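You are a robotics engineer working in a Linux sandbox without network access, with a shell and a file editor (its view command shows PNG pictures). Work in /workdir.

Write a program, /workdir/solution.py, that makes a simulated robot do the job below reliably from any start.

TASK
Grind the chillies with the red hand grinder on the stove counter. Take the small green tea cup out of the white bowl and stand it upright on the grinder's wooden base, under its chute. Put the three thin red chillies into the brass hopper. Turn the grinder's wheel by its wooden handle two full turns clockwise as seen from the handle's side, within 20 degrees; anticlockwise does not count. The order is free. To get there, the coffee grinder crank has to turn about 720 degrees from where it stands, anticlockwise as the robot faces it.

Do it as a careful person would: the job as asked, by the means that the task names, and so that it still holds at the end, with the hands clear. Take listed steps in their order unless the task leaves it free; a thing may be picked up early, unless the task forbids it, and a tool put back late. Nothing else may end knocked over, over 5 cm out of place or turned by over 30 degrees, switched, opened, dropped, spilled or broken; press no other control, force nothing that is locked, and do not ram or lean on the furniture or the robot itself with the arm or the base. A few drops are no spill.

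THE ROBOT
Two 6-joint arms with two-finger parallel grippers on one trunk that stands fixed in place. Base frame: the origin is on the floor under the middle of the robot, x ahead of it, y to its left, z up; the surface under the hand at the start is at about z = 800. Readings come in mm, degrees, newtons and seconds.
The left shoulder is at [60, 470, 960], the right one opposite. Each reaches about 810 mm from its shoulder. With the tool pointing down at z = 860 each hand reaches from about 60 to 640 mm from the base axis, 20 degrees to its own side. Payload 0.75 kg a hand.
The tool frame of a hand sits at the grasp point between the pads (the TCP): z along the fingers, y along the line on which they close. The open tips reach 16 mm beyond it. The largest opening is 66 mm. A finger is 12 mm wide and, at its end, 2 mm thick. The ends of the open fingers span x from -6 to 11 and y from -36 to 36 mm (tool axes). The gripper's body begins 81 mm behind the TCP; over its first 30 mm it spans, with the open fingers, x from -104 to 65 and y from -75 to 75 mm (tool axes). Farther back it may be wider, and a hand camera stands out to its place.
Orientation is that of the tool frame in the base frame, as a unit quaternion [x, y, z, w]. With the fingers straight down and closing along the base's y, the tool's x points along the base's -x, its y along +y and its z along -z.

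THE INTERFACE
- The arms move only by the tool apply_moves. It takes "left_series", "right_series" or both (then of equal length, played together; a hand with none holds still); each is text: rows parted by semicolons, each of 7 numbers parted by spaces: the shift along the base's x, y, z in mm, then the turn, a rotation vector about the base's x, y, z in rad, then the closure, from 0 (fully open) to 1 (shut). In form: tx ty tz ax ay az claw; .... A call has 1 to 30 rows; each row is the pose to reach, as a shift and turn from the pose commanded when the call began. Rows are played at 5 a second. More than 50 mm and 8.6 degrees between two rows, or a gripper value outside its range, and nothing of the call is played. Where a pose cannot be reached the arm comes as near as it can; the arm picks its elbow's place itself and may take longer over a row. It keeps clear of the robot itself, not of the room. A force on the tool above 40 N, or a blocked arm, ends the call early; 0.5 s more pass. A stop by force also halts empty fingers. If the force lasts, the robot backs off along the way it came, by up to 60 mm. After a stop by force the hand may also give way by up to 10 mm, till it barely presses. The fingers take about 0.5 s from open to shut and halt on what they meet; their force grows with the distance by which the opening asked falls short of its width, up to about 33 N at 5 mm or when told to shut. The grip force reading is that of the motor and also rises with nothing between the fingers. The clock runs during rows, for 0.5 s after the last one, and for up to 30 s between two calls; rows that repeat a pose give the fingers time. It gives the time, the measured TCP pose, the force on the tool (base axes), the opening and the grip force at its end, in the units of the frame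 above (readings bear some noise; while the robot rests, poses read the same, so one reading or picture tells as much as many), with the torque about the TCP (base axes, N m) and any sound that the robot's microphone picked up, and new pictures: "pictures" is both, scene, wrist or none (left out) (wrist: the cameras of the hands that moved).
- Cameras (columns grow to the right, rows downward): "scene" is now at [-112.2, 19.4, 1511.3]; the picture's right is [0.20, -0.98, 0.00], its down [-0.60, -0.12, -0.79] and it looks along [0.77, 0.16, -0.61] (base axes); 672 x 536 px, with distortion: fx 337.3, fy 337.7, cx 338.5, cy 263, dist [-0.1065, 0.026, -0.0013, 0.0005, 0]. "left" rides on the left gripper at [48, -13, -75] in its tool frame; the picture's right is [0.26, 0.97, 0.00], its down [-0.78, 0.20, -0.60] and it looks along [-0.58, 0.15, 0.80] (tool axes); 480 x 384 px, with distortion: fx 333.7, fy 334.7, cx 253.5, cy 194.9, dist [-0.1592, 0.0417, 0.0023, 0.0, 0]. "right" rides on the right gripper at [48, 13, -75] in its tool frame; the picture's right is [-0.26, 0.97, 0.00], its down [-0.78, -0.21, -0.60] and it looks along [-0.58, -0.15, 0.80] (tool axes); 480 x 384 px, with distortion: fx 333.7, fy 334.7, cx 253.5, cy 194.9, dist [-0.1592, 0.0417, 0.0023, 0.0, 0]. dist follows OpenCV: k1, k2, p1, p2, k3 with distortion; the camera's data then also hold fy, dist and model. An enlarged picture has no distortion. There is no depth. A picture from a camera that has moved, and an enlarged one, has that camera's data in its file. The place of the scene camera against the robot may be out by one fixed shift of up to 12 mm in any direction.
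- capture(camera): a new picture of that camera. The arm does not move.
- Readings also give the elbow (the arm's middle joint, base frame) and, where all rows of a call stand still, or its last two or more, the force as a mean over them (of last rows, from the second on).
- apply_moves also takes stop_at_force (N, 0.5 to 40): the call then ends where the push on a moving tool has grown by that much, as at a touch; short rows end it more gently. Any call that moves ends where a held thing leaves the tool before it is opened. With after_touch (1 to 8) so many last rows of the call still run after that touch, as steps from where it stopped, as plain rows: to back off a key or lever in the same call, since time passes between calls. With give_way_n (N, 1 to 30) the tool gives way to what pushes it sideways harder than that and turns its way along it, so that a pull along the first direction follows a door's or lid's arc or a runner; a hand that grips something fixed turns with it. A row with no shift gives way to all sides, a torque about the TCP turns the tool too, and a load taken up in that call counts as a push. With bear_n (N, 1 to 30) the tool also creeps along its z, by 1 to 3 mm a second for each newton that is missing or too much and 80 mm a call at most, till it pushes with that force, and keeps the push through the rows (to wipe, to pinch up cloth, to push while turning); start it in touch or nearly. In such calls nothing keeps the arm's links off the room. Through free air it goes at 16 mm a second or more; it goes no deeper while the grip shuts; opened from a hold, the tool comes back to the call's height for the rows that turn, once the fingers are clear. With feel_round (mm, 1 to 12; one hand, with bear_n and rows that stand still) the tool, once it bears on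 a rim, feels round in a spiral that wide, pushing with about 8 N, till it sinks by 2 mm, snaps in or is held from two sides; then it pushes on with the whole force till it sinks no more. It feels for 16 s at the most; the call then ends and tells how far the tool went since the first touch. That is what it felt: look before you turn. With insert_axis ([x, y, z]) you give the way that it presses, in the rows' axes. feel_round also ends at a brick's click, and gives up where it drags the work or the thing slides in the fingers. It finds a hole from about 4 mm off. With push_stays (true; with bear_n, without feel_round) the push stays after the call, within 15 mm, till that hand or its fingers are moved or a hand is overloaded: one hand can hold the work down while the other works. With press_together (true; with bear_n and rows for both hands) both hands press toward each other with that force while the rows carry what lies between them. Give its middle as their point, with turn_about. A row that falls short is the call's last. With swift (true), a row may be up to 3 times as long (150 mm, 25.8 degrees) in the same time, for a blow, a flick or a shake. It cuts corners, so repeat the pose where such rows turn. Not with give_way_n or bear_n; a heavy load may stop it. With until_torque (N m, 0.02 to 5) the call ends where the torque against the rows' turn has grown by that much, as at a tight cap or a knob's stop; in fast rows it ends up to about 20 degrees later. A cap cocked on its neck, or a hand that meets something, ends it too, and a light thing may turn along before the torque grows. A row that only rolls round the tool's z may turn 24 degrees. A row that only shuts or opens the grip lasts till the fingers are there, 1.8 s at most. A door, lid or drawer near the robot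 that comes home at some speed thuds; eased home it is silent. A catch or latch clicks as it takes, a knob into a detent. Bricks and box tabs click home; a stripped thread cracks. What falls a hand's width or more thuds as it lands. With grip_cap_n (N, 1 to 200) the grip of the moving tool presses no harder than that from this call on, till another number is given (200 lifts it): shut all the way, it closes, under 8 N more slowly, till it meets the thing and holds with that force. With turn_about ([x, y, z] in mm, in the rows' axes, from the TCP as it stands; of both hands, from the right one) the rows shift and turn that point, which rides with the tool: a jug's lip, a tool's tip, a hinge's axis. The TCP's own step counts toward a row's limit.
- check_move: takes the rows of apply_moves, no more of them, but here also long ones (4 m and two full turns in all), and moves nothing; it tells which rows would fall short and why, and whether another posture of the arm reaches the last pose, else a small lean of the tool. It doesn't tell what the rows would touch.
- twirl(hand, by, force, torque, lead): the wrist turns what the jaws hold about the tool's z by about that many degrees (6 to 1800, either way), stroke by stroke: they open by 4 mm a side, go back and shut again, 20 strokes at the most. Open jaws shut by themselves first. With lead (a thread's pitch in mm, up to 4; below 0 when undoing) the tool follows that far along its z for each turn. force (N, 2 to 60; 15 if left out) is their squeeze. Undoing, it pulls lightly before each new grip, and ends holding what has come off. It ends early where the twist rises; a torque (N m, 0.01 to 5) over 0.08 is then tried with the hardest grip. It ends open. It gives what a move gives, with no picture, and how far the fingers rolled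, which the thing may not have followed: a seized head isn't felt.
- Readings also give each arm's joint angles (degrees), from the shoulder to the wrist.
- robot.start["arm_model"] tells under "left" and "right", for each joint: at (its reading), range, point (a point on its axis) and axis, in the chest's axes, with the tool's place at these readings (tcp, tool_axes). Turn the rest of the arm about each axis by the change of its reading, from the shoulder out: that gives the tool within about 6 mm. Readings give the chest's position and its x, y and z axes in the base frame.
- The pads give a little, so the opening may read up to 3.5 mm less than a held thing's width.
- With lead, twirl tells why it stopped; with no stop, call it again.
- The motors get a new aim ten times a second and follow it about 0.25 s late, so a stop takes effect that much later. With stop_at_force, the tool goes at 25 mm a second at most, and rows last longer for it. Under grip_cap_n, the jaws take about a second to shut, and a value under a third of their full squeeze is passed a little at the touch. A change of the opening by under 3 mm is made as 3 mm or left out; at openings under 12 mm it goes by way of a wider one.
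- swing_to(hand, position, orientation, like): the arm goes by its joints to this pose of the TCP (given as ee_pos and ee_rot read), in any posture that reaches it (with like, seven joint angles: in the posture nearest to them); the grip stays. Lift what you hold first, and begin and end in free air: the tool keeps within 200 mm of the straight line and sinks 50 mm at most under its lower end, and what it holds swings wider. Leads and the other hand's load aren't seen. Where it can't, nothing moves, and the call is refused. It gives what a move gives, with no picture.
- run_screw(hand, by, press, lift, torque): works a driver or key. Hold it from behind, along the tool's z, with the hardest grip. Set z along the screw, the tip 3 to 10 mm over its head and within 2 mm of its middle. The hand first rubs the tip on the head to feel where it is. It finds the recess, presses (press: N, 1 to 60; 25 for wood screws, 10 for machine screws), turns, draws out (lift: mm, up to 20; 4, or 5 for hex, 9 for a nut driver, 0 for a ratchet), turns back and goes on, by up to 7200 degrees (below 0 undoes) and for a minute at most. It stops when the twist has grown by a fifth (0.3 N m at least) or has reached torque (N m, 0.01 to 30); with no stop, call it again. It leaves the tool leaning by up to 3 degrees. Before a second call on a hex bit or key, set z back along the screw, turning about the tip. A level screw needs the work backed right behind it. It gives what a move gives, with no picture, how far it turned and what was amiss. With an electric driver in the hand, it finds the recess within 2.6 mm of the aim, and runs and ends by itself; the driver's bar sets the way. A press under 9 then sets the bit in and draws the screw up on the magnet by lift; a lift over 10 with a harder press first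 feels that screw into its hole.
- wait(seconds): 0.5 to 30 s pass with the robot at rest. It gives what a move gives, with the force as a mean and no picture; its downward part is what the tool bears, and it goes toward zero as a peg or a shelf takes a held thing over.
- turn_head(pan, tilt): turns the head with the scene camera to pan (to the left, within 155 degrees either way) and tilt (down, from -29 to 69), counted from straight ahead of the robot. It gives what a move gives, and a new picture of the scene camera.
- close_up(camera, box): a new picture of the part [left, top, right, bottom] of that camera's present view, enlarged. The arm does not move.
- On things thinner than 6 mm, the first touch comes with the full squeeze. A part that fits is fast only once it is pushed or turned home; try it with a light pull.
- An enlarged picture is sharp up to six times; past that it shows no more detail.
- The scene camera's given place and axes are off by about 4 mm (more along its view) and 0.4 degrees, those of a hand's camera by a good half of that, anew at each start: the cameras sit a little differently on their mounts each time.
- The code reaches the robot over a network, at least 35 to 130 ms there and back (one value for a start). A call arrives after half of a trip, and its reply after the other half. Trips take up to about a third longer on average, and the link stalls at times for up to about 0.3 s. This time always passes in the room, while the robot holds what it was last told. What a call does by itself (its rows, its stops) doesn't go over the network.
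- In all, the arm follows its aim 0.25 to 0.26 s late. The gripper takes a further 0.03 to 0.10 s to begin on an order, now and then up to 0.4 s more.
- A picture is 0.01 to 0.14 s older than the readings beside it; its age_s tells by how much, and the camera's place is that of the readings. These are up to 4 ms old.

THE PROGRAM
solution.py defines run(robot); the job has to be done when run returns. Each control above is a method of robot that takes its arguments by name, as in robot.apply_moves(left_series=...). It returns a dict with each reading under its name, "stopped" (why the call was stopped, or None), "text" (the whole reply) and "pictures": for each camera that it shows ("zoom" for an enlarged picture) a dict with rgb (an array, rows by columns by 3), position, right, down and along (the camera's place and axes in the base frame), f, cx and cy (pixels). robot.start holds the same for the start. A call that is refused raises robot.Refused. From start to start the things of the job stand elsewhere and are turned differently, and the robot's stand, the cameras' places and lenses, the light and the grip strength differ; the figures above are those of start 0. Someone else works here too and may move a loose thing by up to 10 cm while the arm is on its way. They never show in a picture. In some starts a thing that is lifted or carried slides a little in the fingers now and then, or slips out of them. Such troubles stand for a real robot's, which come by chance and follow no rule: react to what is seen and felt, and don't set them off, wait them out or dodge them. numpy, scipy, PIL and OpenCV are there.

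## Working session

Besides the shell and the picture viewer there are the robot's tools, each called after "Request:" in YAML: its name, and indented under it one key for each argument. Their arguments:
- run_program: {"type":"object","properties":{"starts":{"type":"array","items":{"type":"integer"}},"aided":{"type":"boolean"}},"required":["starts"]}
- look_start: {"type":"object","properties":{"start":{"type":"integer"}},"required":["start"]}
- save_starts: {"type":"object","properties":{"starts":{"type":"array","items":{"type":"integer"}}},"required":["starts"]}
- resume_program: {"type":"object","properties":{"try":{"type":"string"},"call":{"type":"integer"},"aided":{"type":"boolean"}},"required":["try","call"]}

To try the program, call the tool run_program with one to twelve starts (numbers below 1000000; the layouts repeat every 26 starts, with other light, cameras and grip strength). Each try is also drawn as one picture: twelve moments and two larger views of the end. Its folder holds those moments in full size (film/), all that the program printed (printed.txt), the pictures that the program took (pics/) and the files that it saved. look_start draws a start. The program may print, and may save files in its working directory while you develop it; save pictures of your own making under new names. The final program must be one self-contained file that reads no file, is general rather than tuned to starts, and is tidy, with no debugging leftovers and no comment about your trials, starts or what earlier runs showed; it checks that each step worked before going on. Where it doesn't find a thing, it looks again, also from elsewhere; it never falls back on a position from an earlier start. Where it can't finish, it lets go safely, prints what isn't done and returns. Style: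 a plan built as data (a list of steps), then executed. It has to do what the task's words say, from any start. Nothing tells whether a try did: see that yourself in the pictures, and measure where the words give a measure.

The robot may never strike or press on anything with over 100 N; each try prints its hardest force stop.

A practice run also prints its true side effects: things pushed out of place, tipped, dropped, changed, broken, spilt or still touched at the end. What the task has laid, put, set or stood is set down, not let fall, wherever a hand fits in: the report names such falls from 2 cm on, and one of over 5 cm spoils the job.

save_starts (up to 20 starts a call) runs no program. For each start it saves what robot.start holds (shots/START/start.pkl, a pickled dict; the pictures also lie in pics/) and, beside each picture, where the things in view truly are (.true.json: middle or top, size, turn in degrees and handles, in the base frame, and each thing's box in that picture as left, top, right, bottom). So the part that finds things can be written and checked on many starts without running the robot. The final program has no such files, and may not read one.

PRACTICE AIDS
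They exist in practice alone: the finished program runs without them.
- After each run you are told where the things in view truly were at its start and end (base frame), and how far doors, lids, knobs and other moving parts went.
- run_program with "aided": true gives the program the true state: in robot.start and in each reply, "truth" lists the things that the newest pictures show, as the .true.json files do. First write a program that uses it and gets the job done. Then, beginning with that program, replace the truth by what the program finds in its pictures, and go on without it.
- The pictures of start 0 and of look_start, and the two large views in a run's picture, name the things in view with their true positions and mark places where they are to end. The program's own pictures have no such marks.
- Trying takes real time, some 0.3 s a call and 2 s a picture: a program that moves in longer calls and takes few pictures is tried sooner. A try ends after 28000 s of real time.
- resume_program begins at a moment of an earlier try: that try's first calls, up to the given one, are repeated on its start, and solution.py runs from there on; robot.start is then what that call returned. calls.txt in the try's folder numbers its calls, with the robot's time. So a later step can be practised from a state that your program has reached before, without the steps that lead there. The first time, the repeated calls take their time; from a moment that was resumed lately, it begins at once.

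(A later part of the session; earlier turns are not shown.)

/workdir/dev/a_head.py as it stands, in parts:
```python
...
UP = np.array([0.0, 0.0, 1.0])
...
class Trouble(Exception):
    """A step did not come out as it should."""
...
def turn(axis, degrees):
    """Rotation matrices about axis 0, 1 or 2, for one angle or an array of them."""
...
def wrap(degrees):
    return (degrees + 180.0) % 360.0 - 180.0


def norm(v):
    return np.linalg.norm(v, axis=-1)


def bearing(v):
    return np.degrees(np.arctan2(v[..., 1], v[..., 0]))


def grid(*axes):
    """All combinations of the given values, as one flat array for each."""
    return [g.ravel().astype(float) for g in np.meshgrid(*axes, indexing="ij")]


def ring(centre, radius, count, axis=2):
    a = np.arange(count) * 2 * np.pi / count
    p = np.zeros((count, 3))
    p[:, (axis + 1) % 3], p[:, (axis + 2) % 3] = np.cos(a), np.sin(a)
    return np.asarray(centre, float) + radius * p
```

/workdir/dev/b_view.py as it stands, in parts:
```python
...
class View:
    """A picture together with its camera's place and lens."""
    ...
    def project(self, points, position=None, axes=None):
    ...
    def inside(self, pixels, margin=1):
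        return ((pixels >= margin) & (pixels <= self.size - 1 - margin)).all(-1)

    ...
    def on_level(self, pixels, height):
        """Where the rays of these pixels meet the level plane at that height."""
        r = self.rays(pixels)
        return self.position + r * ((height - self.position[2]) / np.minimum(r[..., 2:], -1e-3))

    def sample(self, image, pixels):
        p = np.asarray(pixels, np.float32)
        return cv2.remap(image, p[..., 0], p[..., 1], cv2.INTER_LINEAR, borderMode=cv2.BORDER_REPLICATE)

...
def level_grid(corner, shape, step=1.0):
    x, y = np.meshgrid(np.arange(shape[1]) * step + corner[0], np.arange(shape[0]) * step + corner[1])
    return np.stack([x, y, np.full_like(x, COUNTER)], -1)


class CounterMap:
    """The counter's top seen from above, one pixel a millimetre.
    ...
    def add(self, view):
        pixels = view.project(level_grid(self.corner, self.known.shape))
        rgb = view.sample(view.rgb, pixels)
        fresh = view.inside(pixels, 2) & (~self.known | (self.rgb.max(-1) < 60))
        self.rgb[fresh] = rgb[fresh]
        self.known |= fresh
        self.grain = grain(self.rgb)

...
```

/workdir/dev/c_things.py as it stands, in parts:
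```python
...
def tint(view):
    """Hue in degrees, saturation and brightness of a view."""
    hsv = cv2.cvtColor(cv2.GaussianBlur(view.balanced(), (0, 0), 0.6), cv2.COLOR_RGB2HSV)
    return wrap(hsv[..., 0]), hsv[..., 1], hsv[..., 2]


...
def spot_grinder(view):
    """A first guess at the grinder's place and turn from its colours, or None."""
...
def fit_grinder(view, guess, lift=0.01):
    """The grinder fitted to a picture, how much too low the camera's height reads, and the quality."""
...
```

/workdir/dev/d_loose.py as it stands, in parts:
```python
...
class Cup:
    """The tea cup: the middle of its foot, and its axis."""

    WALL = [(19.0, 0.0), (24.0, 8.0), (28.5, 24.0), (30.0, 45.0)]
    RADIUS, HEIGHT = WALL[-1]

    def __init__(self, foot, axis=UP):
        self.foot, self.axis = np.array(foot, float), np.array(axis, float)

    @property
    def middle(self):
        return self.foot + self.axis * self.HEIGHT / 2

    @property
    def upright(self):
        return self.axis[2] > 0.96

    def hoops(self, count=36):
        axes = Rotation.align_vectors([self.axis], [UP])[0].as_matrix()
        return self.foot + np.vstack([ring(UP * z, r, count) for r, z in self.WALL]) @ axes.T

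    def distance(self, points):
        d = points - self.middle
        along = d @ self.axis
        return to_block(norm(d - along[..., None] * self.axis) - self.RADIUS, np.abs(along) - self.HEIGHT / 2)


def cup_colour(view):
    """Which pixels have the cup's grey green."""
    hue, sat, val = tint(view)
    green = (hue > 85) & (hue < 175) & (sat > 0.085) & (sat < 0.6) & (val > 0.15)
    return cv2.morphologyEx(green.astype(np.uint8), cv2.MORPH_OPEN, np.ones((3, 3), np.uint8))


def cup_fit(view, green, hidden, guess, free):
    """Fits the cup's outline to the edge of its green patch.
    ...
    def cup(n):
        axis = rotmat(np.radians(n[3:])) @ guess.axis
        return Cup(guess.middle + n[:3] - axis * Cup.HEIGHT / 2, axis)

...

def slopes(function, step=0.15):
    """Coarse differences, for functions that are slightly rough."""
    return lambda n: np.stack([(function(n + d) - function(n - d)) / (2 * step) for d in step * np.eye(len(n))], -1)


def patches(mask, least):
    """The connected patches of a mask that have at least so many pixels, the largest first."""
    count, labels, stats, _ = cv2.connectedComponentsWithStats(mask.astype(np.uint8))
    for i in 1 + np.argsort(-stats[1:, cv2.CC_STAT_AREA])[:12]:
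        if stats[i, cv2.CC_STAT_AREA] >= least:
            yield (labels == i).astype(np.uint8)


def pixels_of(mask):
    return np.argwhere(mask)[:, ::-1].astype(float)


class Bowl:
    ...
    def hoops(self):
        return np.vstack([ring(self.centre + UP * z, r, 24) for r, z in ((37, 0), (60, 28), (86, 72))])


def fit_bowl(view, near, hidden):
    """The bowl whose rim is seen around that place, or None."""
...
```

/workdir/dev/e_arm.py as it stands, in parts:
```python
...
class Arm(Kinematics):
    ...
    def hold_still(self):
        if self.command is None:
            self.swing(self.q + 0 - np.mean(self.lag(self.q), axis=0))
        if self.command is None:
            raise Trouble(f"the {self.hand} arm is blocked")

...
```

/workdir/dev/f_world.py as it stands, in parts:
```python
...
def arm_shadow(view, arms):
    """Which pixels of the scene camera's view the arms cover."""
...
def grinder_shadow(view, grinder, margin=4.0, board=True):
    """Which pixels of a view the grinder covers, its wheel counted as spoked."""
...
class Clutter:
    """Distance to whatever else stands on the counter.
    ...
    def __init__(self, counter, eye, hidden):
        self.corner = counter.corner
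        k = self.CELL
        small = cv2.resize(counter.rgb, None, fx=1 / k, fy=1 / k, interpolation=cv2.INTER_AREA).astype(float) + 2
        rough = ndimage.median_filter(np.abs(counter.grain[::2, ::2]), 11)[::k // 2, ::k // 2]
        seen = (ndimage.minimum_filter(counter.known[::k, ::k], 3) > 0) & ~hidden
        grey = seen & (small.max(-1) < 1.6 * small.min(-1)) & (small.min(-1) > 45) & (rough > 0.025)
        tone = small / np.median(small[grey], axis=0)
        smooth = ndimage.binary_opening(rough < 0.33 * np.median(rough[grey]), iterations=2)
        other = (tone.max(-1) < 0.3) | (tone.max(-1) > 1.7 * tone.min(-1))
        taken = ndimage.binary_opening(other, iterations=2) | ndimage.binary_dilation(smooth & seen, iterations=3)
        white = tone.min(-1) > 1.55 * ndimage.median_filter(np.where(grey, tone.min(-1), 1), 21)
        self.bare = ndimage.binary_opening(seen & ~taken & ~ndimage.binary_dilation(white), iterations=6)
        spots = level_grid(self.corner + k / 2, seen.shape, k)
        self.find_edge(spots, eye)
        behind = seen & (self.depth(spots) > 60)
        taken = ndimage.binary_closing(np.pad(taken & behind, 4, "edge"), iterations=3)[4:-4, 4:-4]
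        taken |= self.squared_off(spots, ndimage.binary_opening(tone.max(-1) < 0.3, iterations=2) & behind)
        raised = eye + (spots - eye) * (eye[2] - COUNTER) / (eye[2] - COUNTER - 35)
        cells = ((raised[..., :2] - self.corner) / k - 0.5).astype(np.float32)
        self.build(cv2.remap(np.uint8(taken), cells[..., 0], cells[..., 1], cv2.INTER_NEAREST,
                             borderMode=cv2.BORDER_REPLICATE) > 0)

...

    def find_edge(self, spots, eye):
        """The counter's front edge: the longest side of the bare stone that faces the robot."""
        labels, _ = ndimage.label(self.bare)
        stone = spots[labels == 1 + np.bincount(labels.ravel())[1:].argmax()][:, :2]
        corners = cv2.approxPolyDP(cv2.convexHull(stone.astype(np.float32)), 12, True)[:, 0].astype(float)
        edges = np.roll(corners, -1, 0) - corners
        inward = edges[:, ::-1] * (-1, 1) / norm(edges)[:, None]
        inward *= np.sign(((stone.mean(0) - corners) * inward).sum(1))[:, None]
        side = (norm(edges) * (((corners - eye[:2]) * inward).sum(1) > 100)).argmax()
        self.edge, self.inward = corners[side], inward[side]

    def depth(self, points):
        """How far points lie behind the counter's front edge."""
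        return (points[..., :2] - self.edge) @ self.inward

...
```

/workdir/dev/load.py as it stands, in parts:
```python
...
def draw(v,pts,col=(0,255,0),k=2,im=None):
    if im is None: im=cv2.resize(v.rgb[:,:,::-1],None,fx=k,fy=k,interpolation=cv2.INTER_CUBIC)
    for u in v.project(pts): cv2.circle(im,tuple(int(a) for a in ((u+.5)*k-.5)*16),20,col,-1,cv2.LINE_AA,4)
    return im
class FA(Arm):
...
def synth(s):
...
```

View /workdir/start0/pics/000_scene.png

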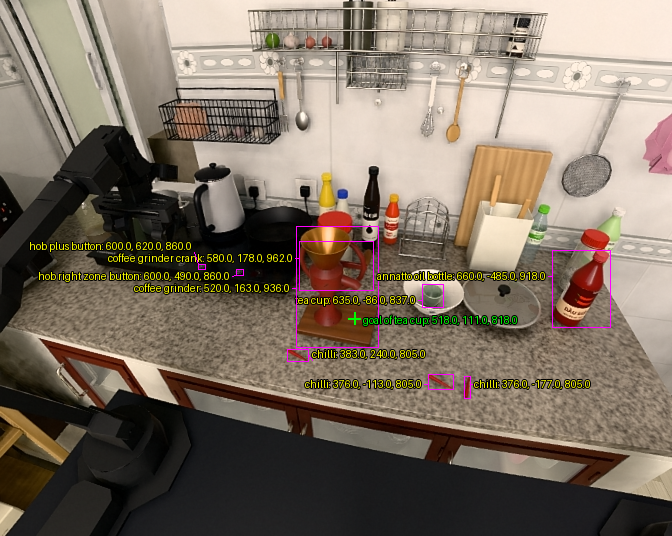

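```bash
cd /workdir; cat > t9.py <<'E'
exec(open('dev/load.py').read())
ims=[]
for s in (0,1,9,19,20,23):
    st,r,Z=pickle.load(open(f'runs/009_start{s}/data.pkl','rb'))
    W=synth(s);best=None
    for z in Z:
        v=View(z);u=v.project(W.cup.middle);m=min(*u,*(v.size-u))
        if best is None or m>best[0]: best=(m,v,u)
    m,v,u=best;c=cv2.getRectSubPix(v.rgb,(160,160),tuple(u));ims.append(cv2.resize(c[:,:,::-1],(240,240),interpolation=cv2.INTER_CUBIC))
    h,sa,va=tint(v);p=np.int32(v.project(W.cup.foot+25*UP));print(s,v.size,v.focal,[np.median(x[p[1]-10:p[1]+10,p[0]-10:p[0]+10]).round(2) for x in (h,sa,va)])
for s in (4,10):
    D=pickle.load(open(f'runs/004_start{s}/data.pkl','rb'));print(type(D),len(D))
cv2.imwrite('m0.png',np.vstack([np.hstack(ims[:3]),np.hstack(ims[3:])]))
E
python3 t9.py; ls runs/004_start4/pics | head -50; cat dev/explore2.py
```

```text
0 [672 538] [1173. 1173.] [np.float32(158.94), np.float32(0.11), np.float32(1.01)]
1 [672 538] [1135.8 1135.8] [np.float32(165.69), np.float32(0.16), np.float32(1.02)]
9 [672 538] [1230.2 1230.2] [np.float32(165.97), np.float32(0.15), np.float32(0.74)]
19 [672 538] [1108.2 1108.2] [np.float32(158.64), np.float32(0.12), np.float32(0.89)]
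20 [672 538] [1523.9 1523.9] [np.float32(6.09), np.float32(0.55), np.float32(0.99)]
23 [672 538] [1011. 1011.] [np.float32(167.49), np.float32(0.14), np.float32(0.91)]
<class 'dict'> 3
<class 'dict'> 3
000_left.json
000_left.png
000_right.json
000_right.png
000_scene.json
000_scene.png
001_zoom.json
001_zoom.png
002_zoom.json
002_zoom.png
003_zoom.json
003_zoom.png
004_zoom.json
004_zoom.png
005_zoom.json
005_zoom.png
006_zoom.json
006_zoom.png
007_zoom.json
007_zoom.png
008_zoom.json
008_zoom.png
011_right.json
011_right.png
015_right.json
015_right.png
018_right.json
018_right.png
019_zoom.json
019_zoom.png
023_right.json
023_right.png
026_right.json
026_right.png
027_zoom.json
027_zoom.png
031_right.json
031_right.png
034_right.json
034_right.png
035_zoom.json
035_zoom.png
039_right.json
039_right.png
043_right.json
043_right.png
046_right.json
046_right.png
050_right.json
050_right.png
def run(robot):
    s=robot.start;h='right';P=s['pictures']['scene'];out=[]
    cur=q6(s,h)
    c=np.array([480,-230,1120.]);v=c-P['position'];v/=np.linalg.norm(v)
    z=np.cross([0,0,1.],v);z/=np.linalg.norm(z)
    for k,cl in ((0,0),(1,0),(1,1),(2,0)):
        if k==0: y=v;x=np.cross(y,z)
        elif k==1: x=v;y=np.cross(z,x)
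        R=np.c_[x,y,z]
        if k==0 and x[2]>0: R=R@rz(180)
        if k==2: R=tool(20,90,0)
        p=c+90*R[:,2]
        sol=ik(h,p,R)
        if not sol: R=R@rz(180);sol=ik(h,p,R)
        q=min(sol,key=lambda q:abs(q-cur).sum());cur=q
        robot.swing_to(hand=h,position=p.tolist(),orientation=Rot.from_matrix(R).as_quat().tolist(),like=q7(q))
        r=robot.apply_moves(right_series=f'0 0 0 0 0 0 {cl};0 0 0 0 0 0 {cl};0 0 0 0 0 0 {cl}',pictures='wrist')
        u,w=project(P,c-(20 if k<2 else 130)*R[:,2])[0];b=78 if k<2 else 130
        zz=robot.close_up(camera='scene',box=[int(u-1.25*b),int(w-b),int(u+1.25*b),int(w+b)])['pictures']['zoom']
        out.append((k,r,zz))
    pickle.dump(out,open('data.pkl','wb'))
```

View /workdir/m0.png

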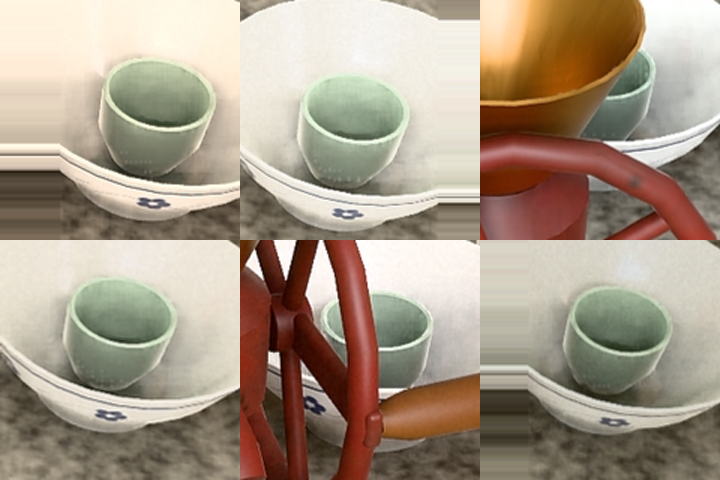

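```bash
cd /workdir; python3 - <<'E'
import re
def sub(f,a,b):
    s=open(f).read(); assert s.count(a)==1,(f,a,s.count(a)); open(f,'w').write(s.replace(a,b))
def between(f,a,b,new):
    s=open(f).read(); i=s.index(a); j=s.index(b,i); open(f,'w').write(s[:i]+new+s[j:])
between('dev/f_world.py','    def find_edge(self','    def depth(self','''    def find_edge(self, spots, eye, seen):
        """The counter's front edge: the longest straight border of the bare stone that faces the robot."""
        soft = ndimage.gaussian_filter(self.bare.astype(float), 4)
        border = self.bare & ~ndimage.binary_erosion(self.bare) & ndimage.binary_erosion(seen, iterations=2)
        if border.sum() < 40:
            raise Trouble("the counter's edge is not in sight")
        points, facing = spots[border][:, :2], bearing(np.stack(np.gradient(soft)[::-1], -1)[border])
        most = 0
        for heading in np.arange(0, 360, 0.5):
            inward = turn(2, heading)[:2, 0]
            depth = (points[np.abs(wrap(facing - heading)) < 35] - eye[:2]) @ inward
            counts = ndimage.gaussian_filter1d(np.histogram(depth, np.arange(100, 1000, 3.0))[0].astype(float), 1.5)
            if counts.max() > most:
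                most, self.inward, self.edge = counts.max(), inward, eye[:2] + (100 + 3 * counts.argmax()) * inward

''')
sub('dev/f_world.py','self.find_edge(spots, eye)','self.find_edge(spots, eye, seen)')
sub('dev/e_arm.py','self.q + 0 - np','self.q - np')
sub('dev/d_loose.py','green = (hue > 85) & (hue < 175) & (sat > 0.085) & (sat < 0.6) & (val > 0.15)','green = (np.abs(wrap(hue - 140)) < 55) & (sat > 0.075) & (sat < 0.6) & (val > 0.15)')
sub('dev/d_loose.py','WALL = [(19.0, 0.0), (24.0, 8.0), (28.5, 24.0), (30.0, 45.0)]','WALL = [(18.0, 0.0), (27.0, 18.0), (30.0, 45.0)]')
sub('dev/d_loose.py','def slopes(function','''def rim_fit(view, hidden, guess, reach):
    """Shifts a cup level until its bright rim lies on the picture's; gives it and the rim's contrast."""
    light = np.log(cv2.GaussianBlur(view.rgb[..., 1].astype(np.float32), (0, 0), 0.6) + 10)
    circle = ring((0, 0, 0), 1.0, 48) @ guess.axes.T
    top, contrast = guess.foot + Cup.HEIGHT * guess.axis, 0.0
    for span, step in ((reach, 1.0), (1.0, 0.25)):
        x, y = grid(*[np.arange(-span, span + 0.01, step)] * 2)
        tops = top + np.c_[x, y, 0 * x]
        inner, rim, outer = (view.project(tops[:, None] + r * circle) for r in (25.0, 28.5, 32.0))
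        seen = view.inside(rim, 3) & (view.sample(hidden, rim) == 0) & (view.sample(hidden, inner) == 0)
        bright = view.sample(light, rim)
        step_in, step_out = bright - view.sample(light, inner), bright - view.sample(light, outer)
        score = ((np.clip(step_in, -0.2, 0.2) + np.clip(step_out, 0, 0.1)) * seen).sum(1) / np.maximum(seen.sum(1), 20)
        top, contrast = tops[score.argmax()], score.max()
    return Cup(top - Cup.HEIGHT * guess.axis, guess.axis), contrast


def slopes(function''')
sub('dev/d_loose.py','''    def hoops(self, count=36):
        axes = Rotation.align_vectors([self.axis], [UP])[0].as_matrix()
        return self.foot + np.vstack([ring(UP * z, r, count) for r, z in self.WALL]) @ axes.T
''','''    def hoops(self, count=36):
        return self.foot + np.vstack([ring(UP * z, r, count) for r, z in self.WALL]) @ self.axes.T
''')
sub('dev/d_loose.py','''np.array(foot, float), np.array(axis, float)
''','''np.array(foot, float), np.array(axis, float)
        self.axes = turn(2, bearing(self.axis)) @ turn(1, np.degrees(np.arccos(np.clip(self.axis[2], -1, 1))))
''')
E
cat > t9.py <<'E'
exec(open('dev/load.py').read())
ims=[];maps=[]
for s in (0,1,9,19,20,23):
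    st,r,Z=pickle.load(open(f'runs/009_start{s}/data.pkl','rb'));t=time.time()
    wide=View(r['pictures']['scene']);W=synth(s)
    g=spot_grinder(wide);g,dz,sh=fit_grinder(View(Z[0]),g,10)
    M=CounterMap(g.origin);arms=[FA('right',st),FA('left',st,np.array([-5,30,50,0,100,0.]) if s==20 else None)]
    wide.position=wide.position+UP*dz;V=[]
    for z in Z:
        v=View(z);v.position=v.position+UP*dz;M.add(v);V.append(v)
    hid=lambda v:arm_shadow(v,arms)|grinder_shadow(v,g)
    off=np.r_[g.origin[:2]-W.grinder.origin[:2],0]
    v=max(V,key=lambda v:min(*v.project(W.cup.middle),*(v.size-v.project(W.cup.middle))))
    for p in patches(cup_colour(v),80):
        spot=v.on_level(pixels_of(p),840).mean(0)
        if norm(spot-W.cup.middle)>80: continue
        c,sc=cup_fit(v,p,hid(v),Cup([*spot[:2],814]),np.array([50,50,.01,.01,.01,.01]))
        c2,con=rim_fit(v,hid(v),c,20);b=fit_bowl(v,c2.foot,hid(v))
        print(s,c.foot-off-W.cup.foot,'%.2f'%sc,c2.foot-off-W.cup.foot,'%.2f'%con,b and b.centre-off-W.bowl.centre)
        u=v.project(W.cup.middle);im=draw(v,c2.hoops(24),k=2);ims.append(cv2.getRectSubPix(im,(200,200),tuple(2*u)));break
    H=hid(wide);cv2.fillConvexPoly(H,cv2.convexHull(np.int32(wide.project(b.hoops())))[:,0],1)
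    H=cv2.dilate(H,np.ones((5,5),np.uint8));px=wide.project(level_grid(M.corner+2,(310,310),4))
    C=Clutter(M,wide.position,wide.sample(H,px)>0)
    print('   edge %.0f %.1f'%(C.depth(c2.foot),bearing(C.inward)))
    a=cv2.resize(M.rgb[:,:,::-1],(620,620),interpolation=cv2.INTER_AREA)
    hh=cv2.resize(C.height,(620,620));a[...,1]=np.where(hh>0,np.clip(hh*1.2+60,0,255),a[...,1]);a[...,0]=np.where(cv2.resize(np.uint8(C.bare),(620,620))>0,200,a[...,0])
    maps.append(cv2.resize(a[::-1],(400,400)))
cv2.imwrite('m0.png',np.vstack([np.hstack(ims),np.hstack(maps[:3]),np.hstack(maps[3:])]))
E
python3 t9.py
```

```text
0 [ 4.1 -4.1 -0. ] 0.87 [-1.2 -3.4 -0. ] 0.27 [-3.2 -2.7  0. ]
   edge 372 -0.5
1 [-1.6 -0.8 -0. ] 0.88 [-1.6 -1.  -0. ] 0.21 [-3.5 -0.6  0. ]
   edge 370 0.0
9 [ 2.9  0.7 -0. ] 0.96 [ 1.9 -1.  -0. ] 0.21 [-0.5  0.3  0. ]
   edge 371 0.5
19 [ 4.1 -2.1 -0. ] 0.87 [ 3.9 -2.4 -0. ] 0.24 [ 3.1 -2.3  0. ]
   edge 374 0.5
20 [ 1.5  4.  -0. ] 0.93 [ 4.   3.5 -0. ] 0.26 [2.2 1.5 0. ]
   edge 377 92.0
23 [ 6.6 -3.6 -0. ] 0.90 [ 6.9 -4.1 -0. ] 0.26 [ 6.6 -4.4  0. ]
   edge 373 0.0
```

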